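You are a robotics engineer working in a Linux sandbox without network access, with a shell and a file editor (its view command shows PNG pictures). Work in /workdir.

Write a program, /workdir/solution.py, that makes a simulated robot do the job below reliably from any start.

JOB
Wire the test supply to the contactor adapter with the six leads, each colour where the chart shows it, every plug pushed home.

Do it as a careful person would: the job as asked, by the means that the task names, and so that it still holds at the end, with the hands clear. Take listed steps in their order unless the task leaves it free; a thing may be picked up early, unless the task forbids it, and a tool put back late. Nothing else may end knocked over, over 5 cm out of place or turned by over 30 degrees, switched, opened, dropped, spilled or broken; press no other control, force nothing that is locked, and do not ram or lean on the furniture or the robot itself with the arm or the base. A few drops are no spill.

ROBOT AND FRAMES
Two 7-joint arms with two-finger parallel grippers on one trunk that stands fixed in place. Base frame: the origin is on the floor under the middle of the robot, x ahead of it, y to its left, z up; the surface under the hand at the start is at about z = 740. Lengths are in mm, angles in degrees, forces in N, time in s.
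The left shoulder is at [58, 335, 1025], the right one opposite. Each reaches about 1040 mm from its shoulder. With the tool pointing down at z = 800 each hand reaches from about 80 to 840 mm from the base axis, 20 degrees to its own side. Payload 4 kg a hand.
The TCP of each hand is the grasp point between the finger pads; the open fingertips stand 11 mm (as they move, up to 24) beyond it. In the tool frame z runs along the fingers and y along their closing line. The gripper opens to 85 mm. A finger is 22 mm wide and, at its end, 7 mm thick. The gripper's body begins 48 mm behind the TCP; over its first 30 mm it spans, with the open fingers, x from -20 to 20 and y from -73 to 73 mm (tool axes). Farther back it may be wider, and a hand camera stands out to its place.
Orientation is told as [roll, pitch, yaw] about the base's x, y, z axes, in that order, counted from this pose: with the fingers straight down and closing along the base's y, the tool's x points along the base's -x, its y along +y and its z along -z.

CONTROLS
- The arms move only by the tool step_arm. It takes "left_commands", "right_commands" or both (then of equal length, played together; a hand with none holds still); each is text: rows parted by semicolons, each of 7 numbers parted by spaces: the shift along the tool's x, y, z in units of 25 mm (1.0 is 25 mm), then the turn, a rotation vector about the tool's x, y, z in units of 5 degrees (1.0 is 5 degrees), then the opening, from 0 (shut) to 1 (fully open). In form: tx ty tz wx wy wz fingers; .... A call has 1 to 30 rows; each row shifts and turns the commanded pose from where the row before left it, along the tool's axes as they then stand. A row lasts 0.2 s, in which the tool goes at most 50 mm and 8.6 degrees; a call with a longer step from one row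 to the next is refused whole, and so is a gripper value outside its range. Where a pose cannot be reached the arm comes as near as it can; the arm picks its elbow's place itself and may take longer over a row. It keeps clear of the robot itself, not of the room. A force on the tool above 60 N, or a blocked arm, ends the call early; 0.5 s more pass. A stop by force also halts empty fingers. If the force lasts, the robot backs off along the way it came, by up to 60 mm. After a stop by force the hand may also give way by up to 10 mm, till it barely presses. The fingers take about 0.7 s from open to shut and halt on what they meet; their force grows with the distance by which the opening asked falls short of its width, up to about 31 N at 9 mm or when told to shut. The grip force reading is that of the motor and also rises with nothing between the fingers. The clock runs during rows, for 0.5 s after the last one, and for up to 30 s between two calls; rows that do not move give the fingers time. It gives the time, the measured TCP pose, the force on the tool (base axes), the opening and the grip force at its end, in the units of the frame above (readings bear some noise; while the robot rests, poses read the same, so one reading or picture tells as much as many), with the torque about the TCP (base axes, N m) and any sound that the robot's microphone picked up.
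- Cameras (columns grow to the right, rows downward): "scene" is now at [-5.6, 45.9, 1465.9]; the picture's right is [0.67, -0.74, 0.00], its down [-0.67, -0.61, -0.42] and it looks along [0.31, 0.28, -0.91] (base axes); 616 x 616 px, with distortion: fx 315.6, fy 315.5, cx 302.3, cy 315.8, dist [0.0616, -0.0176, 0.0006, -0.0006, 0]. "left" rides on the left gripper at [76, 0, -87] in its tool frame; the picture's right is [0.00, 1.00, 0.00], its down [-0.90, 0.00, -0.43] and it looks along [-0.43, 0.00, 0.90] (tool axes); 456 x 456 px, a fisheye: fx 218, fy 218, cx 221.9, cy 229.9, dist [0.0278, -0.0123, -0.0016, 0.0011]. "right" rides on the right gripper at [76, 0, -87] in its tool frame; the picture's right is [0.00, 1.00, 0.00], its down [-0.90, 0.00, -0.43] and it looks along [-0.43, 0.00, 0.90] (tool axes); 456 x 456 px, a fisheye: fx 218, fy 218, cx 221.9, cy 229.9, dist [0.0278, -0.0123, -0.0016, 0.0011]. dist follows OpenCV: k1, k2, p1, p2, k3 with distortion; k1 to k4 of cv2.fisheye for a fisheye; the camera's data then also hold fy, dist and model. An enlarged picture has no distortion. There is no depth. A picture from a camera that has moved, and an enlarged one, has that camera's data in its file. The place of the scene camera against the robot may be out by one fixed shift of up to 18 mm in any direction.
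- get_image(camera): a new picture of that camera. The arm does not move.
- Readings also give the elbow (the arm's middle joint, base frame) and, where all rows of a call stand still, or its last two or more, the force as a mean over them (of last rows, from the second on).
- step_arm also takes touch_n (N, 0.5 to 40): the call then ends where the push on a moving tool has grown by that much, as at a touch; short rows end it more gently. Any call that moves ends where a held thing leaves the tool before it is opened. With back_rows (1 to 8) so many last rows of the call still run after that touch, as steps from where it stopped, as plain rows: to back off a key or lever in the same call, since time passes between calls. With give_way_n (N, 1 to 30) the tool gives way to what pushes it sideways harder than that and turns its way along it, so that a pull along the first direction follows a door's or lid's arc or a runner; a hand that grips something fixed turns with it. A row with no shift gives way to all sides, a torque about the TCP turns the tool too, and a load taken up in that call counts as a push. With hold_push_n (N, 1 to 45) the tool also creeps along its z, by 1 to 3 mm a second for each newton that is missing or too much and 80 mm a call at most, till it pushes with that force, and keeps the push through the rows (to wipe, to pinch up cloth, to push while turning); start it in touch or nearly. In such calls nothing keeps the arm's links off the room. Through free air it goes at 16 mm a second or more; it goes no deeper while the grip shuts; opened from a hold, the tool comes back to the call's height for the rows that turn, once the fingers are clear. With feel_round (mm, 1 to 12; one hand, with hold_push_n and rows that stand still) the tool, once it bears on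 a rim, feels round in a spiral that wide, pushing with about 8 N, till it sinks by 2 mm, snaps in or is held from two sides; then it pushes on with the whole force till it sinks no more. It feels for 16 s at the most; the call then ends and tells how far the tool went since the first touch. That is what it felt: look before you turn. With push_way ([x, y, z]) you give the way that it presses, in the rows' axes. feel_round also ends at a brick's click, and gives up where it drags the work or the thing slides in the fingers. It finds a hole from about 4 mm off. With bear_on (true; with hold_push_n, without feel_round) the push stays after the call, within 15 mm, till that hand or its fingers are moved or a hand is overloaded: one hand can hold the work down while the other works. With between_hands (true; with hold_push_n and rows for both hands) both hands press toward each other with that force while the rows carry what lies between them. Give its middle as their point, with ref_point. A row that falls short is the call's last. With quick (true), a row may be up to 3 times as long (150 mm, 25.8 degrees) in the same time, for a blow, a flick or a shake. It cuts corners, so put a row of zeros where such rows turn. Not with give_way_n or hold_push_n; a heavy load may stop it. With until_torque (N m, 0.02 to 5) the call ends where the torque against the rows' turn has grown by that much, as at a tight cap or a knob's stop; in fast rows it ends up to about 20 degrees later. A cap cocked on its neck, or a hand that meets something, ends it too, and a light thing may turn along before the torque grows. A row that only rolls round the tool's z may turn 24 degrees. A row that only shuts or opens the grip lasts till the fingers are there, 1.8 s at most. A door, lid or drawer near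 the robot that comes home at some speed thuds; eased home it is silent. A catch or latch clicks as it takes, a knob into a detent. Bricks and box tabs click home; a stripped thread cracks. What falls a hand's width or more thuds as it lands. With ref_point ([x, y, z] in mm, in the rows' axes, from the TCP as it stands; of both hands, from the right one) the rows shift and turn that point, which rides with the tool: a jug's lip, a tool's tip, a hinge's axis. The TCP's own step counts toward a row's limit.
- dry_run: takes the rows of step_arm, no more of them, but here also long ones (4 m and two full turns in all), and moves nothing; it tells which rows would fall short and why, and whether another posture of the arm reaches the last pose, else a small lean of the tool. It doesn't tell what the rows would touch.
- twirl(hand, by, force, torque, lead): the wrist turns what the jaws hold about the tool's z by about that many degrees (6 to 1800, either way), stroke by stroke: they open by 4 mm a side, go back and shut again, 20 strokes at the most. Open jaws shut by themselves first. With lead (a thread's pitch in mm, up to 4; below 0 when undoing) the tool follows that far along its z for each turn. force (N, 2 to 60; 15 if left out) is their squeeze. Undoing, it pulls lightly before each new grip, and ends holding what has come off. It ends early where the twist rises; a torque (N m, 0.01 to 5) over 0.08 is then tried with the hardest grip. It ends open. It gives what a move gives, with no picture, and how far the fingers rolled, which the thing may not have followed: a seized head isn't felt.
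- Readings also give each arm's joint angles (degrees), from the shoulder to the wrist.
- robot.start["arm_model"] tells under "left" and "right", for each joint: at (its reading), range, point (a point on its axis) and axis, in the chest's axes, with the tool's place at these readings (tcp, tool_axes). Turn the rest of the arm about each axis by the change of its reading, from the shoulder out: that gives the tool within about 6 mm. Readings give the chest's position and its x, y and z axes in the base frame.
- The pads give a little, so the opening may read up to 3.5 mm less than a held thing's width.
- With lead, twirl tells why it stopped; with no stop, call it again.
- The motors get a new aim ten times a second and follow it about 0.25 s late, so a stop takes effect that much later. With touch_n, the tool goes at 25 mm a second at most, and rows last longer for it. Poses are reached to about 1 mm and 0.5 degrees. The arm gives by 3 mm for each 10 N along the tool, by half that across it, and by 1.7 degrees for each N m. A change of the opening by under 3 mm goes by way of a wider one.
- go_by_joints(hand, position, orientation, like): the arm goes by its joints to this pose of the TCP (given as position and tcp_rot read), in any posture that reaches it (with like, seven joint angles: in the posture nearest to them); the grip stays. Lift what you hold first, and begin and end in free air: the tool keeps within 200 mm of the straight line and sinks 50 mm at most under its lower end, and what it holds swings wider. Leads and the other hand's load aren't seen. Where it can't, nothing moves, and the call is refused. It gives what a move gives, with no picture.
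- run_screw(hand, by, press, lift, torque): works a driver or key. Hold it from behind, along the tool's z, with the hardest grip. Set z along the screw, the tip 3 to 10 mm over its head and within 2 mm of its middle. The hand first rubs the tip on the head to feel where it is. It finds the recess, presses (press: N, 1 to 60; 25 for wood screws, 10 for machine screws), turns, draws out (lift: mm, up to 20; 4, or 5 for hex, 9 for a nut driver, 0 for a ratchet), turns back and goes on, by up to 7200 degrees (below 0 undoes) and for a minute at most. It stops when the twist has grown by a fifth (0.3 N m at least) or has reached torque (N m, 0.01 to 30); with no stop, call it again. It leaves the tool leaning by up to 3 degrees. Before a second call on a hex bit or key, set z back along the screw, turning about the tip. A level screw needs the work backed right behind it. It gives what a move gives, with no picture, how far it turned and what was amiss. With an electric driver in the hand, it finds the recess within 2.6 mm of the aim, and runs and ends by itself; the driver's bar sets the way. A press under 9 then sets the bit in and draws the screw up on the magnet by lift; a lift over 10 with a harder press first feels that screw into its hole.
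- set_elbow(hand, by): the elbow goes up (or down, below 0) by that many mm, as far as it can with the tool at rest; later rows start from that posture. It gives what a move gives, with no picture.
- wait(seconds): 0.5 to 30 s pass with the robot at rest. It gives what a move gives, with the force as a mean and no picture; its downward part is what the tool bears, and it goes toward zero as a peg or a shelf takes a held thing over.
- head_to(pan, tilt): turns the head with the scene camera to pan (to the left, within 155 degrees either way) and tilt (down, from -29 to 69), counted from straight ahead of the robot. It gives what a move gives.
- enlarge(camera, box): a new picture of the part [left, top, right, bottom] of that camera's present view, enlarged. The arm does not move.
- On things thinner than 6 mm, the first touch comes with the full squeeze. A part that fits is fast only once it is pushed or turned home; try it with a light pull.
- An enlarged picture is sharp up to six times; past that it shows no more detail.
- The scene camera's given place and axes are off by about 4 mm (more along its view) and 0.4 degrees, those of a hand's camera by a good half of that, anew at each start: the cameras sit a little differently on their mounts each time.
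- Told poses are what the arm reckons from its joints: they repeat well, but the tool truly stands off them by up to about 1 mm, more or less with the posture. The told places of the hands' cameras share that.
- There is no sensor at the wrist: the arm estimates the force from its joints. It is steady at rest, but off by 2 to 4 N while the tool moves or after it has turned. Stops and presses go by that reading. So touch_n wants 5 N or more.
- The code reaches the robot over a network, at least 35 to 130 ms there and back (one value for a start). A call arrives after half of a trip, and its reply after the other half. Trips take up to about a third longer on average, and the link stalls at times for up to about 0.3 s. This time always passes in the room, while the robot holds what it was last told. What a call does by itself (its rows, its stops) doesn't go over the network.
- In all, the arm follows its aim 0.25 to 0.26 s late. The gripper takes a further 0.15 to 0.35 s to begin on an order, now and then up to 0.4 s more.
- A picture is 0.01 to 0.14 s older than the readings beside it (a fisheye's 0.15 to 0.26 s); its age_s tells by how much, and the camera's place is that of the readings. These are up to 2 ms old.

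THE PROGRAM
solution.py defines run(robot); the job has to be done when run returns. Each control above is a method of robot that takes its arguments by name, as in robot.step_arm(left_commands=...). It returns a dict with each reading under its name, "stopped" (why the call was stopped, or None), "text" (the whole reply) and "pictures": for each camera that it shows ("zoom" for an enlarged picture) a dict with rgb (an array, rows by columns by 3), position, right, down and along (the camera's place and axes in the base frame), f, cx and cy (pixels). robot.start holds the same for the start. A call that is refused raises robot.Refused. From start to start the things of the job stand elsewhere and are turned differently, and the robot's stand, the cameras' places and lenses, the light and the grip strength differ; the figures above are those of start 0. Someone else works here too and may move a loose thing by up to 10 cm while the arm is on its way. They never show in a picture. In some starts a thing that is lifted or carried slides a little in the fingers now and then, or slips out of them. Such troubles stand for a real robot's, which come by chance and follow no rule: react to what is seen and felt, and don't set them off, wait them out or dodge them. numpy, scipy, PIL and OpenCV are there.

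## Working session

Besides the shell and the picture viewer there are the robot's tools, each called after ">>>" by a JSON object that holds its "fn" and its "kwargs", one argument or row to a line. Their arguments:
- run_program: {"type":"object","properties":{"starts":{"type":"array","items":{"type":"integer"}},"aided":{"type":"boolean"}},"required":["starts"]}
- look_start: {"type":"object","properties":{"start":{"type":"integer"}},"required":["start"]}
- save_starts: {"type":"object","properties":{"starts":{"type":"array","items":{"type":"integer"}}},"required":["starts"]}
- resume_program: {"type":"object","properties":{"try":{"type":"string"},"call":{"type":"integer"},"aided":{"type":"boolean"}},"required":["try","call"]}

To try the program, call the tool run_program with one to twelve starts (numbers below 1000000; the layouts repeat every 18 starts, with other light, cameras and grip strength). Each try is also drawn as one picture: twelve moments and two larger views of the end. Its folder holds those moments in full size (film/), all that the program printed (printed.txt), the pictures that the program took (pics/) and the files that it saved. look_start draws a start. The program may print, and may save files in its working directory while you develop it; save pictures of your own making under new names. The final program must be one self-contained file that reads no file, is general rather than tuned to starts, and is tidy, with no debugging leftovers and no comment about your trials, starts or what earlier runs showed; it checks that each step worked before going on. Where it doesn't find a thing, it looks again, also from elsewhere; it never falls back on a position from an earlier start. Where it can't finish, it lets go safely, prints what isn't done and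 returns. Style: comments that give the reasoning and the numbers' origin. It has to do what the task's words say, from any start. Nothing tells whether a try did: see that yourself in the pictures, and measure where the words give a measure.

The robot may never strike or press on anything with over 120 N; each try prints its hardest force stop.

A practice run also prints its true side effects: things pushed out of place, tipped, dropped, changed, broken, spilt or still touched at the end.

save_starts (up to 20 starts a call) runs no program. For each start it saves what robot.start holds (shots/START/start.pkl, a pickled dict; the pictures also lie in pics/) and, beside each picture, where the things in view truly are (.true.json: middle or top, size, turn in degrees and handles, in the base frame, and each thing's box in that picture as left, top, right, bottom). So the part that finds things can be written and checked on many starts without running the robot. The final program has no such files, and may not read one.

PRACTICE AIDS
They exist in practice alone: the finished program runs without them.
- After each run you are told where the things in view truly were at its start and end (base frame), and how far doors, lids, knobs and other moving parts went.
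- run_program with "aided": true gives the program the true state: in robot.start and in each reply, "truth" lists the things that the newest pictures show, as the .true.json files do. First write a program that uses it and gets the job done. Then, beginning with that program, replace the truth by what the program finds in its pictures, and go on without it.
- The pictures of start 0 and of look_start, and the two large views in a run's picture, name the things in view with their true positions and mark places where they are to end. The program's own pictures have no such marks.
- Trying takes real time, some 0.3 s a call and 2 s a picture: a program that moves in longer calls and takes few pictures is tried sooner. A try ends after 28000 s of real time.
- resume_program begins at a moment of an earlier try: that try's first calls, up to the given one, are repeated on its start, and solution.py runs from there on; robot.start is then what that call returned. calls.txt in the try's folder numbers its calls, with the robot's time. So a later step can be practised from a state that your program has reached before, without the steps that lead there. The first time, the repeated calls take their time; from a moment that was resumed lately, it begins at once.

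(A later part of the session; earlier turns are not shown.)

```bash
cd /workdir && cat src/p4_box.py src/p5_plug.py
```

```text
# --------------------------------------------------------------------------- boxes and chart

# Both boxes are 220 x 100 x 45 with two rows of three sockets, each in a black ring.
SOCKET_Z = TABLE_Z + 45.0
RING_INNER, RING_OUTER = 5.0, 8.5
# (toward the chart, to the left) from the middle of a box's sockets, in the chart's reading order
SOCKET_GRID = np.array([(back, left) for back in (25.0, -25.0) for left in (42.0, 0.0, -42.0)])


class Panel:
    """One box's field of sockets; its heading points from the front of the bench to the chart."""

    def __init__(self, middle, heading):
        self.middle, self.heading = np.array(middle, float), heading
        self.axes = np.array([level(heading), level(heading + 90), UP])
        self.sockets = self.middle + SOCKET_GRID @ self.axes[:2]

    def point(self, back, left, up=0.0):
        return self.middle + np.array([back, left, up]) @ self.axes

    def local(self, points):
        return (points - self.middle) @ self.axes.T


def block_gap(points, radii, low, high):
    """The gap between balls and a block with these corners; below 0 where they overlap."""
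    beyond = np.maximum(np.array(low) - points, points - np.array(high))
    return (np.linalg.norm(beyond.clip(0), axis=-1) + beyond.max(-1).clip(None, 0) - radii).min(-1)


class Bench(Panel):
    """Both boxes, in a frame midway between them.  The left hand serves the supply, the right one
    the adapter."""

    def __init__(self, panels):
        super().__init__(np.mean([p.middle for p in panels], 0), np.mean([p.heading for p in panels]))
        self.panels = dict(zip(HANDS, panels))
        # The chart stands behind the boxes and leans back by 22 degrees.
        self.chart_foot = self.point(105, 0, -45)
        self.chart_up = unit(UP + 0.4 * self.axes[0])

    def gap(self, balls, filled=()):
        """The gap between balls and the table, boxes, contactor, chart and the plugs in `filled`."""
        points, radii = balls[..., :3], balls[..., 3]
        supply, adapter = (self.panels[hand].local(points) for hand in HANDS)
        chart = (points - self.chart_foot) @ np.column_stack(
            [np.cross(self.axes[1], self.chart_up), self.axes[1], self.chart_up])
        gaps = [(points[..., 2] - radii - TABLE_Z).min(-1),
                block_gap(supply, radii, (-50, -67, -45), (50, 153, 0)),
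                block_gap(adapter, radii, (-50, -153, -45), (50, 67, 0)),
                block_gap(adapter, radii, (-39, -144, 0), (39, -92, 50)),          # contactor
                block_gap(adapter, radii, (-22, -144, 0), (22, -92, 74)),          # its cap
                block_gap(chart, radii, (0, -1500, 0), (300, 1500, 330))]          # other charts stand in line
        return np.min(gaps + [self.plug_gap(balls, *socket) for socket in filled], 0)

    def plug_gap(self, balls, hand, index):
        """The gap to a seated plug with the stiff first piece of its cable."""
        socket = self.panels[hand].sockets[index]
        return gap_between(balls, np.vstack([rod(socket + 6 * UP, socket + 30 * UP, 7, 4),
                                             rod(socket + 40 * UP, socket + 64 * UP, 3, 5)]))


def match_panels(response, grid, count, spare=0):
    """The best places for the socket pattern in a map of how socket-like each spot is.

    A place scores as its worst socket, after leaving out `spare` that may be hidden.
    """
    step = grid[0, 1, 0] - grid[0, 0, 0]
    headings = np.arange(-90, 90, 3.0)
    best, best_heading = np.full(response.shape, -np.inf), np.zeros(response.shape)
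    for heading in headings:
        spots = np.sort([moved(response, s[:2] / step) for s in Panel(np.zeros(3), heading).sockets], 0)
        score = 0.7 * spots[spare] + 0.3 * spots.mean(0)
        best_heading[score > best] = heading
        best = np.maximum(best, score)
    return [(best[r, c], Panel(grid[r, c], best_heading[r, c])) for r, c in peaks(best, int(75 / step), count)]


def spot_panels(view):
    """Likely places of a panel in a wide picture, where a socket is only a dark dot."""
    grid = level_grid([600, 0, SOCKET_Z], 720, 3.0)[:, 90:-60]
    light = view.sample(grid, view.log_colours(0.3)).mean(2)
    dot = cv2.GaussianBlur(light, (0, 0), 1.0)
    around = [moved(dot, 6 * level(a)[:2]) for a in np.arange(0, 360, 45.0)]
    response = np.where(view.shows(grid), np.sort(around, 0)[2] - dot, 0)
    return [panel for _, panel in match_panels(np.tanh(response / 0.3).astype(np.float32), grid, 6)]


def ring_likeness(view, grid):
    """How well the socket's ring pattern fits at each spot of a level grid (a correlation, up to 1)."""
    step = grid[0, 1, 0] - grid[0, 0, 0]
    half = int(round(11 / step))
    r = np.linalg.norm(level_grid(np.zeros(3), half * step, step), axis=2)

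    def inside(radius):
        return np.clip((radius - r) / (1.5 * step) + 0.5, 0, 1)

    pattern = 1 - inside(RING_OUTER) + 0.8 * (inside(RING_INNER) - inside(2.3))
    light = view.sample(grid).mean(2)
    light = cv2.copyMakeBorder(light, half, half, half, half, cv2.BORDER_REPLICATE)
    fit = cv2.matchTemplate(light, pattern.astype(np.float32), cv2.TM_CCOEFF_NORMED)
    return np.where(view.shows(grid), fit, 0).astype(np.float32)


def find_panels(view, near):
    """The supply's and the adapter's panel in an enlarged picture, or None."""
    grid = level_grid(near, 260, 1.0)
    likeness = ring_likeness(view, grid)
    found = match_panels(cv2.dilate(likeness, np.ones((3, 3))), grid, 2)
    if min(score for score, _ in found) < 0.45:
        return None
    a, b = (panel for _, panel in found)
    if not 130 < np.linalg.norm(a.middle - b.middle) < 260:
        return None
    panels = []
    for panel in (a, b):
        # The robot stands in front of the bench, so "toward the chart" is away from it.
        panel = Panel(panel.middle, wrapped(panel.heading + 180 * (level(panel.heading) @ panel.middle < 0)))
        rings = []
        for socket in panel.sockets:
            patch = level_grid(socket, 15, 0.5)
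            rings.append(patch[tuple(peaks(ring_likeness(view, patch), 9, 1)[0])])
        offsets = panel.local(np.array(rings))[:, :2]
        twist = np.angle(np.sum((offsets @ [1, 1j]) * (SOCKET_GRID @ [1, -1j])), deg=True)
        panels.append(Panel(np.mean(rings, 0), panel.heading + twist))
    return sorted(panels, key=lambda panel: -panel.middle @ panels[0].axes[1])


def fit_panel(view, panel, reach):
    """A panel as a hand's camera sees it, from the rings that show within `reach` of where they
    should; gives it with the number of rings' worth of outline that was found.

    Its height is left free, so that the error in the camera's place goes wholly into the result
    and cancels against that in a plug seen by the same camera.
    """
    seen = view.shows(panel.sockets, 10)
    if not seen.any():
        return panel, 0.0
    shifts = level_grid(np.zeros(3), reach + 12, 1.0)
    score = sum(cv2.GaussianBlur(ring_likeness(view, shifts + socket).clip(0) ** 2, (0, 0), 1.0)
                for socket in panel.sockets[seen])
    start = panel.middle + shifts[12:-12, 12:-12][tuple(peaks(score[12:-12, 12:-12], 1, 1)[0])]
    ways = np.array([*panel.axes[:2], unit(panel.sockets[seen].mean(0) - view.place)])
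    spokes = level(np.arange(0, 360, 12.0))

    def changed(changes):
        return Panel(start + changes[:3] @ ways, panel.heading + changes[3])

    def rings(changes):
        points = changed(changes).sockets[seen, None] + np.vstack([RING_OUTER * spokes, RING_INNER * spokes])
        return points.reshape(-1, 3), np.tile(np.cross(UP, np.vstack([spokes, -spokes])), (seen.sum(), 1))

    changes, support = fit_outline(view, rings, (2, 2, 4, 1), (1.6, 1.2, 0.7, 0.4), dark_left=True)
    return changed(changes), support * seen.sum()


# --------------------------------------------------------------------------- plugs

# Each lead's colour as log(red / green), log(blue / green) and the log of its brightness
# against the light surfaces around it.
COLOURS = {"red": (0.88, -0.08, -0.65), "green": (-0.72, -0.49, -0.55), "blue": (-0.39, 0.49, -0.5),
           "brown": (0.28, -0.24, -0.7), "grey": (-0.02, 0.02, -0.2), "black": (-0.01, 0.0, -1.1)}
TABLE_TINT = (-0.14, -0.10)
# Along a plug from its tip: the pin ends at 14, the 13 mm thick body at 48, the sleeve at 58.
PIN, BODY_MIDDLE, PLUG_LENGTH, BODY_RADIUS = 14.0, 31.0, 58.0, 6.5


def _plug_outline():
    """Rows of (distance from the tip, radius, angle round the axis, taper).  Angles 0 and 180 are
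    the flanks; points at other angles lie on the rim of an end face."""
    rows = []
    for angle in (0, 180):
        rows += [(s, 1.8, angle, 0) for s in (3, 6, 9)]
        rows += [(s, BODY_RADIUS, angle, 0) for s in np.linspace(17, 44, 16)]
        rows += [(s, 5.0 + (48 - s) / 2, angle, -0.5) for s in (46, 47)]
        rows += [(s, 2.7 + (58 - s) * 0.11, angle, -0.11) for s in (50.5, 52.5, 54.5, 56.5)]
    rows += [(PIN, 5.2, -angle, 0) for angle in np.linspace(35, 145, 9)]
    rows += [(-0.3, 0.9, -angle, 0) for angle in (75, 90, 105)]
    rows += [(48, 5.0, angle, 0) for angle in (25, 31, 149, 155)]
    rows += [(PLUG_LENGTH, 2.7, angle, 0) for angle in (32, 148)]
    return np.array(rows, float)


PLUG_OUTLINE = _plug_outline()
ON_RIM = PLUG_OUTLINE[:, 2] % 180 != 0
# (distance from the tip, distance from the axis) of spots that show the plug's colour, and that do not
PLUG_INSIDE = np.array([(17, 3.5), (23, 4), (33, 3), (44, 3.5), (51, 1.5), (56, 0.5)])
PLUG_OUTSIDE = np.array([(9, 4), (19, 8.5), (31, 8.5), (43, 8.5), (52, 5.5), (58, 4.5)])


class Plug:
    """The middle of a plug's body, and its axis from the pin toward the cable."""

    def __init__(self, middle, axis):
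        self.middle, self.axis = np.array(middle, float), unit(axis)

    def at(self, from_tip):
        return self.middle + np.multiply.outer(np.subtract(from_tip, BODY_MIDDLE), self.axis)

    def covers(self, point):
        return np.linalg.norm(self.at(np.arange(PIN, PLUG_LENGTH)) - point, axis=1).min() < 10

    def seen_from(self, eye):
        """The line of sight, the way across the plug in the picture, and the way through it that
        points toward the cable in the picture."""
        sight = unit(self.middle - eye)
        across = unit(np.cross(self.axis, sight))
        return sight, across, np.cross(self.axis, across) * np.copysign(1, sight @ self.axis)

    def outline(self, eye):
        _, across, through = self.seen_from(eye)
        s, radius, angle, taper = (column[:, None] for column in PLUG_OUTLINE.T)
        centres = self.at(s[:, 0])
        through = through * np.sign(((centres - eye) @ self.axis) * ((self.middle - eye) @ self.axis))[:, None]
        cos, sin = np.cos(np.radians(angle)), np.sin(np.radians(angle))
        outward = cos * across + sin * through
        return centres + radius * outward, np.where(ON_RIM[:, None], cos * through - sin * across,
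                                                    self.axis + taper * outward)


def tints(log_colours, light):
    """Colours in the terms of COLOURS."""
    red, green, blue = np.moveaxis(log_colours, -1, 0)
    return np.stack([red - green, blue - green, (red + green + blue) / 3 - light], -1)


def unlikeness(tint, colour):
    """How far tints are from a lead's colour; shade and gloss vary a tint by about 1 on this scale."""
    wanted = np.array(COLOURS[colour])
    hue, strength = unit(wanted[:2]), np.linalg.norm(wanted[:2])
    off = tint - wanted
    return np.sqrt((off[..., :2] @ hue / (0.08 + 0.3 * strength)) ** 2
                   + (off[..., :2] @ [-hue[1], hue[0]] / (0.08 + 0.1 * strength)) ** 2 + (off[..., 2] / 0.55) ** 2)


def off_table(tint, table):
    """How sure it is (0 to 1) that tints are neither the table's nor a shadow on it."""
    apart = np.maximum(np.linalg.norm((tint - table)[..., :2], axis=-1) / 0.06, (table[2] - tint[..., 2]) / 0.6)
    return 1 - 1 / (1 + apart ** 4)


def likeness(tint, colour, table=None):
    """How sure it is (0 to 1) that tints are a lead's."""
    alike = 1 / (1 + (unlikeness(tint, colour) / 1.8) ** 4)
    return np.float32(alike if table is None else alike * off_table(tint, table))


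def match_plug(view, colour, guesses, reach, shown=None, table=None):
    """Slide each guess across the picture by up to `reach` to where its outline and colour fit
    best; gives (score, plug), the best first."""
    shown = np.ones(len(ON_RIM), bool) if shown is None else shown
    scale = view.scale_at(np.mean([guess.middle for guess in guesses], 0))
    shrink = min(1.0, 1.6 / scale)                   # 1.6 pixels a mm are enough here
    image = cv2.resize(view.log_colours(0.5 * scale), None, fx=shrink, fy=shrink)
    tint = tints(image, np.percentile(image.mean(2), 75))
    alike = cv2.blur(likeness(tint, colour, table), (3, 3))
    down, right = np.gradient(np.float32(tint * [2, 2, 1]), axis=(0, 1))
    edges = [np.tanh(np.linalg.norm(np.cos(a) * right + np.sin(a) * down, axis=2) / 0.06).astype(np.float32)
             for a in np.arange(8) * np.pi / 8]
    edges = [edges[k] - 0.5 * edges[k - 4] for k in range(8)]        # an edge the other way speaks against it
    half = int(reach * scale * shrink)

    def window(chart, uv):
        return cv2.getRectSubPix(chart, (2 * half + 1,) * 2, tuple((uv + 0.5) * shrink - 0.5))

    found = []
    for guess in guesses:
        uv, across = edge_lines(view, *guess.outline(view.place))
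        ways = np.round(np.arctan2(across[:, 1], across[:, 0]) / (np.pi / 8)).astype(int) % 8
        flank = np.array([1, -1])[:, None, None] * guess.seen_from(view.place)[1]
        inside, outside = (view.pixels(guess.at(spots[:, 0]) + spots[:, 1:] * flank).reshape(-1, 2)
                           for spots in (PLUG_INSIDE, PLUG_OUTSIDE))
        score = (np.mean([window(edges[k], p) for k, p in zip(ways[shown], uv[shown])], 0).clip(0)
                 * np.mean([window(alike, p) for p in inside], 0)
                 * (1 - 0.6 * np.mean([window(alike, p) for p in outside], 0)))
        row, column = np.unravel_index(score.argmax(), score.shape)
        slide = view.axes[:, :2] @ [column - half, row - half] / (shrink * view.scale_at(guess.middle))
        found.append((score[row, column], Plug(guess.middle + slide, guess.axis)))
    return sorted(found, key=lambda f: -f[0])


def fit_plug(view, matches, ways, leans, shown=None):
    """Refine matches and give the best with its merit, 1 for a flawless one.

    `ways` and `leans` are the likely changes of a plug's middle and of its axis.
    """
    shown = np.ones(len(ON_RIM), bool) if shown is None else shown
    fits = []
    for score, plug in matches:
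        def changed(changes):
            return Plug(plug.middle + changes[:len(ways)] @ ways, plug.axis + changes[len(ways):] @ leans)

        changes, support = fit_outline(view, lambda c: [part[shown] for part in changed(c).outline(view.place)],
                                       np.ones(len(ways) + len(leans)), (1.5, 1.0, 0.6, 0.4))
        fits.append((changed(changes), support * np.sqrt(score)))
    return max(fits, key=lambda fit: fit[1])


def find_hanging_plug(view, colour, expected, reach):
    """A plug that hangs pin down within `reach` of a point."""
    sight, across, through = Plug(expected, UP).seen_from(view.place)
    far = np.linalg.norm(expected - view.place)
    guesses = [Plug(expected + deeper * sight, UP + lean * across)
               for deeper in np.arange(-reach, reach + 1, 0.05 * far) for lean in np.arange(-0.3, 0.31, 0.06)]
    matches = match_plug(view, colour, guesses, reach)[:4]
    sight = unit(matches[0][1].middle - view.place)
    return fit_plug(view, matches, np.array([2 * across, 2 * UP, 8 * sight]), 0.05 * np.array([across, through]))


def find_held_plug(view, colour, expected):
    """The plug between a hand's pads, which keep its axis square to their closing line."""
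    sight, across, through = expected.seen_from(view.place)
    # The plug dents the pads, so its flanks do not show where they touch.
    shown = ON_RIM | (np.abs(PLUG_OUTLINE[:, 0] - 35) > 10)
    guesses = [Plug(expected.middle + deeper * sight, expected.axis) for deeper in np.arange(-21, 16, 3.0)]
    return fit_plug(view, match_plug(view, colour, guesses, 14, shown),
                    np.array([2 * across, 2 * expected.axis, 4 * sight]),
                    np.array([0.005 * across, 0.1 * through]), shown)


def table_map(view, middle, reach):
    """A level grid about a point, its tints and the table's tint, which is the most common one."""
    grid = level_grid(middle, reach, 1.0)
    colours = view.sample(grid, view.log_colours(0.7 * view.scale_at(middle)))
    tint = tints(colours, np.percentile(colours.mean(2), 75))
    some = tint[::5, ::5][view.shows(grid[::5, ::5]) & (tint[::5, ::5, 2] > -0.5)]
    # The boxes' grey can fill as much of a picture as the table, but is less green.
    greenish = some[np.abs(some[:, :2] - TABLE_TINT).max(1) < 0.08]
    return grid, tint, np.median(greenish, 0) if len(greenish) else np.array([*TABLE_TINT, 0])


def find_lying_plugs(view, colour, near, reach, height=TABLE_Z):
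    """The plugs of one lead that lie within `reach` of a point, the clearest first (two at most).

    Each carries `clutter`: the share of the fingers' room beside it that something else takes up.
    """
    grid, tint, table = table_map(view, np.array([*near[:2], height + BODY_RADIUS]), reach)
    thick = cv2.blur(likeness(tint, colour, table) * view.shows(grid, 8), (9, 9))
    slim = thick - cv2.blur(thick, (41, 41))
    colours = view.log_colours()
    light = np.percentile(view.sample(grid[::5, ::5], colours).mean(2), 75)
    found = []
    for spot in peaks(slim, 14, 8):
        if slim[spot] < 0.3 or any(merit > 0.6 and plug.covers(grid[spot]) for merit, plug in found):
            continue
        guesses = [Plug(grid[spot], level(heading)) for heading in np.arange(0, 360, 7.5)]
        matches = match_plug(view, colour, guesses, 16, table=table)[:2]
        if matches[0][0] < 0.2:
            continue
        plug, merit = fit_plug(view, matches, 2 * np.eye(3)[:2], 0.06 * np.cross([UP], matches[0][1].axis))
        strips = np.outer(np.arange(-21, 22), np.cross(UP, plug.axis))[:, None] + plug.at(np.arange(18, 45, 2))
        strips = tints(view.sample(strips, colours), light)
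        own = np.median(strips[17:-17], (0, 1))
        if merit > 0.35 and min(COLOURS, key=lambda name: unlikeness(own, name)) == colour:
            plug.clutter = off_table(np.vstack([strips[:12], strips[-12:]]), table).mean()
            found.append((merit, plug))
    found = [plug for _, plug in sorted(found, key=lambda f: -f[0])]
    return found[:1] + [plug for plug in found[1:] if not found[0].covers(plug.middle)][:1]


def read_chart(view, bench):
    """The colour of each socket's disc on the chart, {hand: six colours}, or None.

    The chart shows both boxes from above, so its two rows of six discs are the two rows of sockets.
    """
    flat = level_grid(np.zeros(3), 280, 1.0)[130:-130]
    grid = bench.chart_foot - flat[..., :1] * bench.axes[1] + (150 - flat[..., 1:2]) * bench.chart_up
    colours = view.sample(grid, view.log_colours())
    spokes = level(np.arange(0, 360, 15.0))[:, :2]
    # A disc is about 30 mm across; its lettering and its wire spoil the contrast on a few spokes.
    discs = np.max([np.sort([(moved(colours, (radius + 2.5) * spoke) - moved(colours, (radius - 2) * spoke)).mean(2)
                             for spoke in spokes], 0)[4] for radius in (13, 14.5, 16)], 0)
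    spots = np.array(peaks(discs, 30, 12))
    if discs[tuple(spots.T)].min() < 0.08:
        return None
    rows = spots[spots[:, 0].argsort()].reshape(2, 6, 2)
    rows = np.take_along_axis(rows, rows[..., 1:].argsort(1), 1)
    if np.ptp(rows[..., 0], axis=1).max() > 50 or np.ptp(rows[0, :, 1] - rows[1, :, 1]) > 30:
        return None
    wiring = {}
    for hand, box in zip(HANDS, (rows[:, :3], rows[:, 3:])):
        seen = []
        for spot in box.reshape(-1, 2):
            ink, paper = (np.median(colours[tuple(np.clip(np.round(spot + radius * spokes).astype(int), 0,
                                                          np.array(discs.shape) - 1).T)], 0) for radius in (11.5, 20))
            seen.append(tints(ink - paper, 0))
        cost = np.array([[unlikeness(tint, colour) for colour in COLOURS] for tint in seen])
        pairs = optimize.linear_sum_assignment(cost)       # each box takes each colour once
        if cost[pairs].max() > 3:
            return None
        wiring[hand] = [list(COLOURS)[i] for i in pairs[1]]
    return wiring
```

```bash
cd /workdir && cat src/p6_plan.py src/p8_run.py
```

```text
# --------------------------------------------------------------------------- where the hands work

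# How a hand holds a plug: as taken off the table, ready for a socket, or meant so but badly.
FLAT, UPRIGHT, ASKEW = "flat", "upright", "askew"
# An upright plug is held with the hand leaning by TILT, the least at which the cable passes the
# hand's back, and GRIP_AT from its tip, which leaves the pads 11 mm above the box when it is home.
TILT, GRIP_AT = 40.0, 40.0
# For each way of holding one plug: the hand's tilt that sends the cable out clear of it, and how
# far ahead of and below the hand the other plug's grip point then hangs.
HANGING = {FLAT: (30.0, 73.0, 305.0), UPRIGHT: (18.0, 68.0, 286.0), ASKEW: (18.0, 68.0, 286.0)}


class Stance:
    """One hand's poses at the station: the place in front of the boxes where plugs are taken out
    of the air.  It has one heading for that, and one for holding the lead up for the other hand."""

    def __init__(self, station, outward, low_heading, high_heading):
        def at(heading, back, up, tilt):
            return pose(station - back * level(heading) + up * UP, heading, tilt)

        self.catching = at(low_heading, 0, 0, TILT)
        self.watching = at(low_heading, 32, 35, TILT)
        self.holding = {how: at(high_heading, ahead, below, tilt) for how, (tilt, ahead, below) in HANGING.items()}
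        # Where the hands pass each other; leaning so, the cable between them sags away from them.
        self.abreast = shifted(at((low_heading + high_heading) / 2, 55, 150, 22), 68 * outward)


def choose_station(arms, bench, rolls):
    """The station and both hands' stances, such that the arms are at ease and keep clear of each other."""
    options = []
    for left in (-100, -50, 0, 50, 100):
        station, stances = bench.point(-110, left, 27), {hand: [] for hand in HANDS}
        for hand, swing, more in itertools.product(HANDS, range(0, 71, 10), (0, 15)):
            arm, roll, heading = arms[hand], rolls[hand], bench.heading - SIDE[hand] * swing
            stance = Stance(station, SIDE[hand] * bench.axes[1], heading, heading - SIDE[hand] * more)
            strains, balls = zip(*(arm.easiest(p, roll) for p in (
                stance.watching, stance.abreast, stance.holding[FLAT], stance.holding[UPRIGHT])))
            if max(strains) < STRAIN_LIMIT:
                # On the way down the wrist comes near to straight, which no single pose shows.
                down = arm.track(arm.easy_postures(stance.abreast, roll),
                                 path_through([stance.abreast, stance.catching]))[1][-1]
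                cost = np.sort(down)[:5].mean() + max(strains) + (swing / 60) ** 2 + more / 40
                stances[hand].append((cost, stance, balls[0], balls[1], np.vstack(balls[2:])))
        for a, b in itertools.product(*stances.values()):
            gap = min(gap_between(mine, yours) for mine, yours in zip(a[2:], b[:1:-1]))
            options.append((a[0] + b[0] + max(0, 65 - gap) / 8 + (left / 120) ** 2, station, a[1], b[1]))
    if not options:
        raise Trouble("the arms cannot both reach the place in front of the boxes")
    _, station, *stances = min(options, key=lambda option: option[0])
    return station, dict(zip(HANDS, stances))


class Approaches:
    """What each heading of the hand costs at each socket, given the plugs that stand around it."""

    SWINGS = np.arange(-40, 41, 4.0)

    def __init__(self, arms, bench):
        self.strain, self.gap, self.gap_to = {}, {}, {}
        sockets = list(itertools.product(HANDS, range(6)))
        for hand, index in sockets:
            panel = bench.panels[hand]
            poses = np.array([pose(panel.sockets[index] + (GRIP_AT - PIN) * UP, panel.heading + swing, TILT)
                              for swing in self.SWINGS])
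            balls = hand_balls(tcp_of(poses), tool_axes(poses))
            self.gap[hand, index] = bench.gap(balls)
            self.gap_to[hand, index] = {other: bench.plug_gap(balls, *other) for other in sockets}
            for roll in (1, -1):
                # Each hand best comes a little from its own side, away from the other.
                self.strain[hand, index, roll] = ([arms[hand].easiest(shifted(p, 50 * UP), roll)[0] for p in poses]
                                                  + ((self.SWINGS + 8 * SIDE[hand]) / 40) ** 2)
        # The last joint's stops lie where the camera faces the shoulder, which is near all poses with
        # an upright plug.  Each arm keeps to one side of the stops for the whole job.
        self.rolls = {hand: min((1, -1), key=lambda roll: sum(
            np.minimum(self.strain[hand, index, roll], STRAIN_LIMIT).mean() for index in range(6))) for hand in HANDS}

    def best(self, socket, filled):
        """The cost and the heading (from the panel's) of the best approach."""
        gap = np.min([self.gap[socket]] + [self.gap_to[socket][other] for other in filled if other != socket], 0)
        cost = self.strain[(*socket, self.rolls[socket[0]])] + (np.maximum(0, 10 - gap) / 4) ** 2
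        return cost.min(), self.SWINGS[cost.argmin()]

    def order(self, wiring):
        """The order of the colours in which seated plugs are least in the way."""
        def cost(colours):
            sockets = [(hand, wiring[hand].index(colour)) for colour in colours for hand in HANDS]
            return sum(self.best(socket, sockets[:k])[0] for k, socket in enumerate(sockets))

        return min(itertools.permutations(COLOURS), key=cost)


def lying_grips(plug, room_gap):
    """Poses that take a lying plug from above, each with the gap that the hand then has to the things
    around.  The camera is over the pin, so that the cable leaves by the hand's free side."""
    for tilt in (0, -12, -24, -36, 15, 30):
        # The pads' lowest corner passes the plug's axis by 4.5 mm, 2 mm clear of the table.
        lowest = (PAD_END - GRIP[2]) * np.cos(np.radians(tilt)) + PAD_HALF * abs(np.sin(np.radians(tilt)))
        grip = pose(plug.middle + (lowest - 4.5) * UP, heading_of(plug.axis), tilt)
        balls = hand_balls(tcp_of(grip), tool_axes(grip))
        balls[:, 2] = np.maximum(balls[:, 2], plug.middle[2] + balls[:, 3] + 12)   # what it lies on is no obstacle
        yield grip, room_gap(balls)




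def run(robot):
    job = Job(robot)
    try:
        job.survey()
        for colour in job.approaches.order(job.wiring):
            job.wire(colour)
    except Trouble as trouble:
        print(f"Not done: {trouble}")
```

```bash
cd /workdir && cat src/p7_job.py
```

```text
# --------------------------------------------------------------------------- the job

BOX = {"left": "supply", "right": "adapter"}
MISHAPS = 10         # so many steps may fail with one lead before it is given up


class Job:
    def __init__(self, robot):
        self.body = Body(robot)
        self.bench = self.wiring = self.station = self.stances = self.approaches = None
        self.rests = {}
        self.filled = set()      # (hand, index) of the sockets that hold a plug
        self.lying = {}          # colour: its plugs as last seen on the table
        self.in_hand = {}        # hand: its upright plug in the tool frame

    def socket_of(self, hand, colour):
        return hand, self.wiring[hand].index(colour)

    # Looking around

    def survey(self):
        """Find the boxes, read the chart and plan where the hands will work."""
        body = self.body
        view, first_pan = body.lenses["scene"], body.reading["head pan, tilt"][0]
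        for pan in (0, 40, -40, None):
            for guess in spot_panels(view)[:2]:
                self.choose_rests(guess.middle)
                self.rest(*HANDS)
                panels = find_panels(body.zoom("scene", guess.middle, 260), guess.middle)
                if panels:
                    self.bench = Bench(panels)
                    self.wiring = read_chart(body.zoom("scene", self.bench.point(160, 0, 100), 260), self.bench)
                if self.wiring:
                    self.plan()
                    return
            if pan is not None:
                view = body.look_toward(first_pan + pan)
        raise Trouble("the boxes or the chart were not found")

    def plan(self):
        self.body.room_gap = lambda balls: self.bench.gap(balls, self.filled)
        self.choose_rests(self.bench.middle)
        self.approaches = Approaches(self.body.arms, self.bench)
        self.station, self.stances = choose_station(self.body.arms, self.bench, self.approaches.rolls)

    def choose_rests(self, work):
        """At rest a hand is beside the work and so high that it hides nothing from the scene camera."""
        for hand, side in SIDE.items():
            aside = np.clip(side * work[1] + 440, 330, 700)
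            place = np.array([420 - 0.35 * (aside - 330), side * aside, 1170])
            # With the camera facing away from the shoulder, the last joint is in the middle of its range.
            self.rests[hand] = pose(place, heading_of(self.body.arms[hand].shoulder - place), 0)

    def find_lead(self, colour):
        """Look for a lead with the scene camera: where it was last seen, then all over the bench."""
        places = [self.bench.point(-190, left, -45) for left in (-10, -250, 230)]
        if self.lying.get(colour):
            places.insert(0, self.lying[colour][0].middle)
        searches = [(place, TABLE_Z) for place in places] + [(self.bench.middle, SOCKET_Z)]
        searches += [(self.bench.point(back, left, -45), TABLE_Z)
                     for back, left in ((-150, 110), (-150, -130), (-150, 450), (-30, 330), (-30, -300))]
        found = []
        for place, height in searches:
            view = self.body.zoom("scene", place, 170)
            plugs = find_lying_plugs(view, colour, place, 200, height)
            found += [plug for plug in plugs if not any(known.covers(plug.middle) for known in found)]
            if len(plugs) == 2 or len(found) >= 2:
                return plugs if len(plugs) == 2 else found[:2]
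        if not found:
            self.body.look_toward(heading_of(self.bench.middle))
            raise Trouble(f"the {colour} lead was not found")
        return found

    # Getting about

    def rest(self, *hands):
        """Take empty hands up and out of the way."""
        body = self.body
        for hand in sorted(hands, key=lambda h: -body.aim[h][2]):
            if np.abs(change_between(body.aim[hand], self.rests[hand])).max() < 4:
                continue
            for last in (False, False, True):
                if body.aim[hand][2] < 900:      # among plugs and cables: back out along the fingers
                    self.withdraw(hand, 70)
                try:
                    body.reach(hand, self.rests[hand])
                    break
                except NoWay:
                    if last:
                        raise
                    self.withdraw(hand, 80)

    def withdraw(self, hand, distance):
        """Move a hand back from where it is, by the way that is freest."""
        body = self.body
        back, out = -tool_axes(body.aim[hand])[:, 2], unit(self.rests[hand][:3] - body.aim[hand][:3])
        goals = [shifted(body.aim[hand], distance * unit(way)) for way in (back + UP, UP, out + UP, out, out * [1, 1, 0])]
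        costs = [body.cost_of([{hand: goal}]) + k for k, goal in enumerate(goals)]
        body.glide({hand: goals[np.argmin(costs)]})

    def travel(self, hand, goal, then, roll=0):
        """Bring an empty hand to a pose; by way of a place above it if there is no direct way."""
        body = self.body
        try:
            body.reach(hand, goal, then, roll)
        except NoWay:
            halfway = change_between(goal, self.rests[hand]) / 2
            vias = [goal + halfway * [1, 1, 1, 0, 1], shifted(goal, 120 * UP), goal + halfway, self.rests[hand]]
            costs = [body.choose_posture(hand, via, [goal, *then], roll)[1] for via in vias]
            body.reach(hand, vias[np.argmin(costs)], [goal, *then] if min(costs) < STRAIN_LIMIT else (), roll)
            body.reach(hand, goal, then, roll)

    def carry(self, *moves):
        """Straight moves of the hands that hold the lead."""
        for done, goals in enumerate(moves):
            self.body.prepare(*moves[done:])
            self.body.glide(goals, ease=0.5)

    # Poses at the sockets

    def over_socket(self, hand, colour, up, back=0.0, tilt=TILT):
        """The pose that holds an upright plug's tip `up` over its socket."""
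        socket, panel = self.socket_of(hand, colour), self.bench.panels[hand]
        heading = panel.heading + self.approaches.best(socket, self.filled)[1]
        return pose(panel.sockets[socket[1]] + (GRIP_AT + up) * UP - back * level(heading), heading, tilt)

    def spread(self, hand, colour):
        """Over the boxes, above the cables that are in, and clear of the other arm at its socket.

        As far as the arm's reach allows, the plug leans toward the chart, so that the cable falls
        that way and leaves the sockets in front free.
        """
        arms, rolls, other = self.body.arms, self.approaches.rolls, OTHER[hand]
        over = {h: self.over_socket(h, colour, 125, 35) for h in HANDS}
        missing = max(0, 210 - np.linalg.norm(over["left"][:3] - over["right"][:3]))
        place = over[hand][:3] + SIDE[hand] * missing / 2 * self.bench.axes[1]
        at_socket = arms[other].easiest(self.over_socket(other, colour, 0), rolls[other])[1]

        def cost(option):
            strain, balls = arms[hand].easiest(option, rolls[hand])
            return (strain + max(0, 70 - gap_between(balls, at_socket)) / 10
                    + (option[4] + abs(option[3] - over[hand][3]) / 2) / 10)

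        return min((pose(place, over[hand][3] + swing, tilt)
                    for swing in range(-30, 31, 10) for tilt in (15, 22, 29, 36)), key=cost)

    # Taking up a lead

    def lift_off(self, hand, free_plug):
        """The pose that holds a flat plug with the cable nearly taut, as straight over the other's tip
        as the arm can come."""
        arm, home = self.body.arms[hand], self.stances[hand].holding[FLAT]
        home = shifted(home, (free_plug.middle[2] - 20 - self.station[2]) * UP)
        out = (free_plug.at(0) - self.station) * [1, 1, 0]
        return next((p for p in (shifted(home, share * out) for share in np.linspace(1, 0.2, 9))
                     if max(arm.easiest(shifted(p, up * UP), self.approaches.rolls[hand])[0] for up in (0, 90)) < 3), home)

    def choose_plug(self, plugs, hands):
        """The hand and plug for the easiest pick, with its pose and the lead's other plug."""
        options = []
        for hand, (plug, other) in itertools.product(hands, zip(plugs, plugs[::-1])):
            arm = self.body.arms[hand]
            own_side = SIDE[hand] * (plug.middle - self.station) @ self.bench.axes[1]
            for grip, gap in lying_grips(plug, self.body.room_gap):
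                strain = max(arm.easiest(p)[0] for p in (grip, shifted(grip, 130 * UP)))
                options.append((strain + 12 * plug.clutter + (max(0, 16 - gap) / 4) ** 2
                                + abs(grip[4]) / 24 - own_side / 150, gap, hand, plug, grip, other))
        _, gap, *choice = min(options, key=lambda option: option[0])
        if gap < -4:
            raise Trouble("there is no room for the hand beside the plugs")
        return choice

    def pick_up(self, colour):
        """Take a lead off the table by one plug and let the other hang at the station."""
        body = self.body
        self.rest(*HANDS)
        self.lying[colour] = self.find_lead(colour)
        hand, plug, grip, other = self.choose_plug(self.lying[colour], HANDS)
        body.opening[hand] = AJAR
        # The lead may be moved meanwhile, so the hand looks twice on its way down.
        for height, reach in ((130, 140), (45, 75)):
            self.travel(hand, shifted(grip, height * UP), [grip])
            plugs = find_lying_plugs(body.zoom(hand, plug.middle, reach), colour, plug.middle, reach,
                                     TABLE_Z if plug.middle[2] < SOCKET_Z else SOCKET_Z)
            if height == 45:
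                other = next((p for p in plugs if not p.covers(plug.middle)), other)
                plugs = [p for p in plugs if p.covers(plug.middle) and p.axis @ plug.axis > 0.9]
            if not plugs:
                raise Trouble(f"the {colour} plug is not where it was seen")
            _, plug, grip, second = self.choose_plug(plugs, [hand])
            other = other if second is plug else second
        body.count_from_here(hand)
        body.glide({hand: shifted(grip, 16 * UP)}, 0.4)
        if not body.glide({hand: grip}, 0.8, touch_n=8) and body.pose(hand)[2] > grip[2] + 3.5:
            raise Trouble(f"the fingers met something beside the {colour} plug")
        body.grip(hand, FLAT)
        body.nudge(hand, 110 * UP, 1.0, ease=0.5)
        start, holding = self.lift_off(hand, other), self.stances[hand].holding[FLAT]
        body.reach(hand, start, [shifted(start, 90 * UP)], self.approaches.rolls[hand], stray=70)
        body.nudge(hand, 90 * UP, 3.6)           # at 25 mm/s the plug stands up and leaves the table without a swing
        body.prepare({hand: holding})
        body.glide({hand: holding}, 3.2, ease=1)

    def pull_out(self, hand, colour):
        """Take a seated plug out again, so that its partner can hang at the station."""
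        body, socket = self.body, self.socket_of(hand, colour)
        for holder in body.holds:
            body.glide({holder: self.spread(holder, colour)}, 1.0)
        self.rest(*(h for h in HANDS if h not in body.holds))
        body.opening[hand] = AJAR
        seat = self.over_socket(hand, colour, -PIN)
        self.travel(hand, self.over_socket(hand, colour, 70, 70), [seat], self.approaches.rolls[hand])
        self.sight_panel(hand)
        body.glide({hand: self.over_socket(hand, colour, 15, 30)}, 0.8)
        expected = self.bench.panels[hand].sockets[socket[1]] + (BODY_MIDDLE - PIN) * UP
        plug, merit = find_hanging_plug(body.zoom(hand, expected, 55), colour, expected, 15)
        self.filled.discard(socket)
        if merit < 0.35:
            raise Trouble(f"the {colour} plug is no longer in the {BOX[hand]}")
        body.count_from_here(hand)
        body.glide({hand: pose(plug.at(GRIP_AT), *seat[3:])}, 0.8)
        body.grip(hand, UPRIGHT)
        body.nudge(hand, 50 * UP, 1.2, rest=2)
        self.sight_held(hand, colour, fresh=True)
        body.glide({hand: self.spread(hand, colour)}, 1.0)

    def raise_lead(self, hand):
        """Bring the only hand that holds the lead to where the free plug hangs at the station."""
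        body, goal = self.body, self.stances[hand].holding[self.body.holds[hand]]
        if np.abs(change_between(body.aim[hand], goal)).max() < 4:
            return
        self.rest(OTHER[hand])
        # Slowly, and feeling for a snag: the free plug may lie among the seated ones.
        high = shifted(goal, 60 * UP)
        body.prepare({hand: high}, {hand: goal})
        if not body.glide({hand: high}, 5, touch_n=9):
            self.put_down(hand)
            raise Trouble("the lead snagged as it was raised")
        body.glide({hand: goal}, 2.2, ease=1)

    def put_down(self, hand):
        """Lay the lead on the table at the station and let go."""
        body = self.body
        if OTHER[hand] in body.holds:
            body.let_go(OTHER[hand])
        self.rest(OTHER[hand])
        heading = self.stances[hand].catching[3]
        low = pose([*(self.station - 60 * level(heading))[:2], TABLE_Z + 42], heading, 0)
        body.reach(hand, shifted(low, 170 * UP), [low], stray=60)
        body.glide({hand: low}, 1.5, ease=0.5)
        body.let_go(hand, 40)
        body.nudge(hand, 130 * UP, 1.0)

    # Taking a plug out of the air

    def sight_hanging(self, hand, colour, expected, reach):
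        """Where to grip the hanging plug, or None."""
        for wider in (reach, 85):
            middle = expected + (BODY_MIDDLE - GRIP_AT) * UP
            plug, merit = find_hanging_plug(self.body.zoom(hand, middle, wider + 32), colour, middle, wider)
            if merit > 0.38:
                return plug.at(GRIP_AT)
        return None

    def sight_held(self, hand, colour, fresh=False):
        """The plug in a hand as its camera sees it now, and that picture."""
        tcp, axes = self.body.tool(hand)
        if fresh:
            self.in_hand[hand] = Plug(GRIP + (BODY_MIDDLE - GRIP_AT) * UP @ axes, UP @ axes)
        expected = Plug(tcp + axes @ self.in_hand[hand].middle, axes @ (self.in_hand[hand].axis * [1, 0, 1]))
        view = self.body.zoom(hand, expected.at(24), 47)
        plug, merit = find_held_plug(view, colour, expected)
        if merit < 0.25:
            plug = expected
        self.in_hand[hand] = Plug((plug.middle - tcp) @ axes, plug.axis @ axes)
        return plug, view

    def check_grip(self, hand):
        """An upright plug must sit well in the pads and stand out far enough to go home."""
        plug, axes = self.in_hand[hand], tool_axes(pose((0, 0, 0), 0, TILT))
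        ahead, _, above = axes @ (plug.at(GRIP_AT) - GRIP)
        if not (-11 < ahead < 8 and -7 < above < 6 and abs((axes @ plug.axis)[0]) < np.sin(np.radians(14))):
            self.body.holds[hand] = ASKEW

    def catch(self, hand, colour):
        """Take the plug that hangs in front of, or between, a hand's open fingers."""
        body, seen = self.body, []
        for _ in range(8):
            expected = np.mean(seen[-4:], 0) if seen else self.station
            place = self.sight_hanging(hand, colour, expected, 25 if seen else 40)
            if place is None:
                self.put_down(OTHER[hand])
                raise Trouble(f"the free {colour} plug does not hang at the station")
            if seen and np.linalg.norm(place - body.pose(hand)[:3]) < 3.5:
                break
            seen.append(place)           # a swinging plug is awaited in the middle of its swing
            body.count_from_here(hand)
            body.glide({hand: pose(np.mean(seen[-4:], 0), *self.stances[hand].catching[3:])}, 0.6, ease=0.5, rest=1)
        body.grip(hand, UPRIGHT)
        self.sight_held(hand, colour, fresh=True)
        self.check_grip(hand)

    def catch_free_plug(self, colour):
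        (holder,) = self.body.holds
        hand = OTHER[holder]
        self.raise_lead(holder)
        self.body.set_fingers(hand, 55)
        self.travel(hand, self.stances[hand].watching, [self.stances[hand].catching], self.approaches.rolls[hand])
        self.catch(hand, colour)

    def take_anew(self, hand, colour):
        """Let a hand's plug hang from the other hand, and take it again upright."""
        body, stances, other = self.body, self.stances, OTHER[hand]
        moves = [{h: stances[h].abreast for h in HANDS}] if body.aim[hand][2] > body.aim[other][2] - 200 else []
        # A flat plug lies across the hand: its cable end has to come under the other hand.
        low = stances[hand].catching
        self.carry(*moves, {other: stances[other].holding[body.holds[other]],
                            hand: shifted(low, -14 * (body.holds[hand] == FLAT) * level(low[3]))})
        body.let_go(hand, 36)
        self.catch(hand, colour)

    # Plugging in

    def sight_panel(self, hand):
        """Correct a panel's place with its hand's camera."""
        panel = self.bench.panels[hand]
        view = self.body.zoom(hand, panel.middle, 85)
        free = 6 - sum(owner == hand for owner, _ in self.filled)
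        panel, rings = fit_panel(view, panel, 19)
        if rings < 0.5 * free:
            raise Trouble(f"the {BOX[hand]}'s sockets are not where they were seen")
        self.bench.panels[hand] = panel

    def line_up(self, hand, colour):
        """Bring the plug upright with its tip 4 mm over the socket; gives the tip's height."""
        body, index = self.body, self.socket_of(hand, colour)[1]
        for look in range(4):
            plug, view = self.sight_held(hand, colour)
            self.check_grip(hand)
            if body.holds[hand] != UPRIGHT:
                raise Trouble(f"the {colour} plug slid in the {hand} hand")
            panel, rings = fit_panel(view, self.bench.panels[hand], 3)
            if look and rings > 0.6:
                self.bench.panels[hand] = panel
            goal = body.pose(hand)
            lean = np.degrees(np.arcsin(plug.axis @ level(goal[3])))
            if abs(lean) > 4:            # a picture gives the lean to about 2.5 degrees
                goal[4] = np.clip(goal[4] + lean, TILT - 8, TILT + 8)
            tip = tcp_of(goal) + tool_axes(goal) @ self.in_hand[hand].at(0)
            miss = self.bench.panels[hand].sockets[index] + 4 * UP - tip
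            goal = shifted(goal, miss)
            body.count_from_here(hand)
            body.glide({hand: goal}, 0.2 + np.linalg.norm(miss) / 70, rest=1)
            if np.linalg.norm(miss) < 2:
                break
        return 4 + body.pose(hand)[2] - goal[2]

    def press(self, hand, depth):
        """Tell the hand to go down, then take the load off; tells whether a plug snapped home.

        The leaning hand gives by 0.55 mm for each newton, so going 10 mm too far presses with 18 N.
        """
        body, before = self.body, len(self.body.sounds)
        slack = body.aim[hand][2] - body.pose(hand)[2]
        body.nudge(hand, -depth * UP, depth / 20)
        body.nudge(hand, (body.pose(hand)[2] + slack - body.aim[hand][2]) * UP)
        return any("snap" in sound for sound in body.sounds[before:])

    def plug_in(self, hand, colour):
        body = self.body
        for _ in range(3):
            height = self.line_up(hand, colour)
            rim, before = body.pose(hand)[2] - height, len(body.sounds)

            def depth():
                return rim - body.pose(hand)[2]

            def home():
                return any("snap" in sound for sound in body.sounds[before:])

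            # The first 8 mm take 3 N; a pin that missed the hole stays on the rim.
            self.press(hand, height + 6)
            if depth() < 2.8:
                body.play({hand: np.zeros((3, 6))}, hold_push_n=14, feel_round=4,
                          push_way=(-UP @ body.told[hand][1]).tolist())
                body.count_from_here(hand)
                body.check_holds()
            if depth() >= 2.8:
                break
            body.nudge(hand, 10 * UP, rest=1)
        else:
            raise Trouble(f"the {colour} plug did not enter the {BOX[hand]}")
        for attempt in range(4):
            if attempt and not home():
                # A plug held askew stops short; set free, it stands up straight in its socket.
                body.let_go(hand)
                body.grip(hand, UPRIGHT)
            if not home():
                self.press(hand, np.clip(PIN - depth(), 0, PIN) + 10 + attempt)      # the last 6 mm take 10 N
        if not home():
            body.nudge(hand, 40 * UP, 1.0)
            raise Trouble(f"the {colour} plug did not snap home in the {BOX[hand]}")
        body.let_go(hand)
        self.filled.add(self.socket_of(hand, colour))
        body.nudge(hand, -45 * tool_axes(body.aim[hand])[:, 2], 0.6)

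    def carry_over(self, colour):
        """Take both upright plugs from the station to over the boxes."""
        moves = [{hand: self.spread(hand, colour) for hand in HANDS}]
        if abs(self.body.aim["left"][2] - self.body.aim["right"][2]) > 200:
            moves.insert(0, {hand: self.stances[hand].abreast for hand in HANDS})
        self.carry(*moves)

    def connect(self, hand, colour):
        """From over the boxes, seat a hand's plug and take the hand away."""
        self.sight_panel(hand)
        near = {hand: self.over_socket(hand, colour, 35)}
        self.body.prepare(near, {hand: self.over_socket(hand, colour, -PIN)})
        self.body.glide(near, ease=0.5)
        self.plug_in(hand, colour)
        self.rest(hand)

    def wire(self, colour):
        """Take one lead from wherever it is to both its sockets, going back a step after a mishap."""
        body, mishaps = self.body, 0
        for _ in range(40):
            seated = [hand for hand in HANDS if self.socket_of(hand, colour) in self.filled]
            unready = [hand for hand, how in body.holds.items() if how != UPRIGHT]
            try:
                if len(seated) == 2:
                    return
                if seated and body.holds and not unready:
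                    self.connect(OTHER[seated[0]], colour)
                elif seated:
                    self.pull_out(seated[0], colour)
                elif not body.holds:
                    self.pick_up(colour)
                elif len(body.holds) == 1:
                    self.catch_free_plug(colour)
                elif unready:
                    self.take_anew(min(unready, key=lambda hand: body.aim[hand][2]), colour)
                else:
                    self.carry_over(colour)
                    self.connect("right", colour)
            except Trouble as trouble:
                print(f"{colour} lead: {trouble}")
                mishaps += 1
                if mishaps == MISHAPS:
                    break
        raise Trouble(f"the {colour} lead could not be wired")
```

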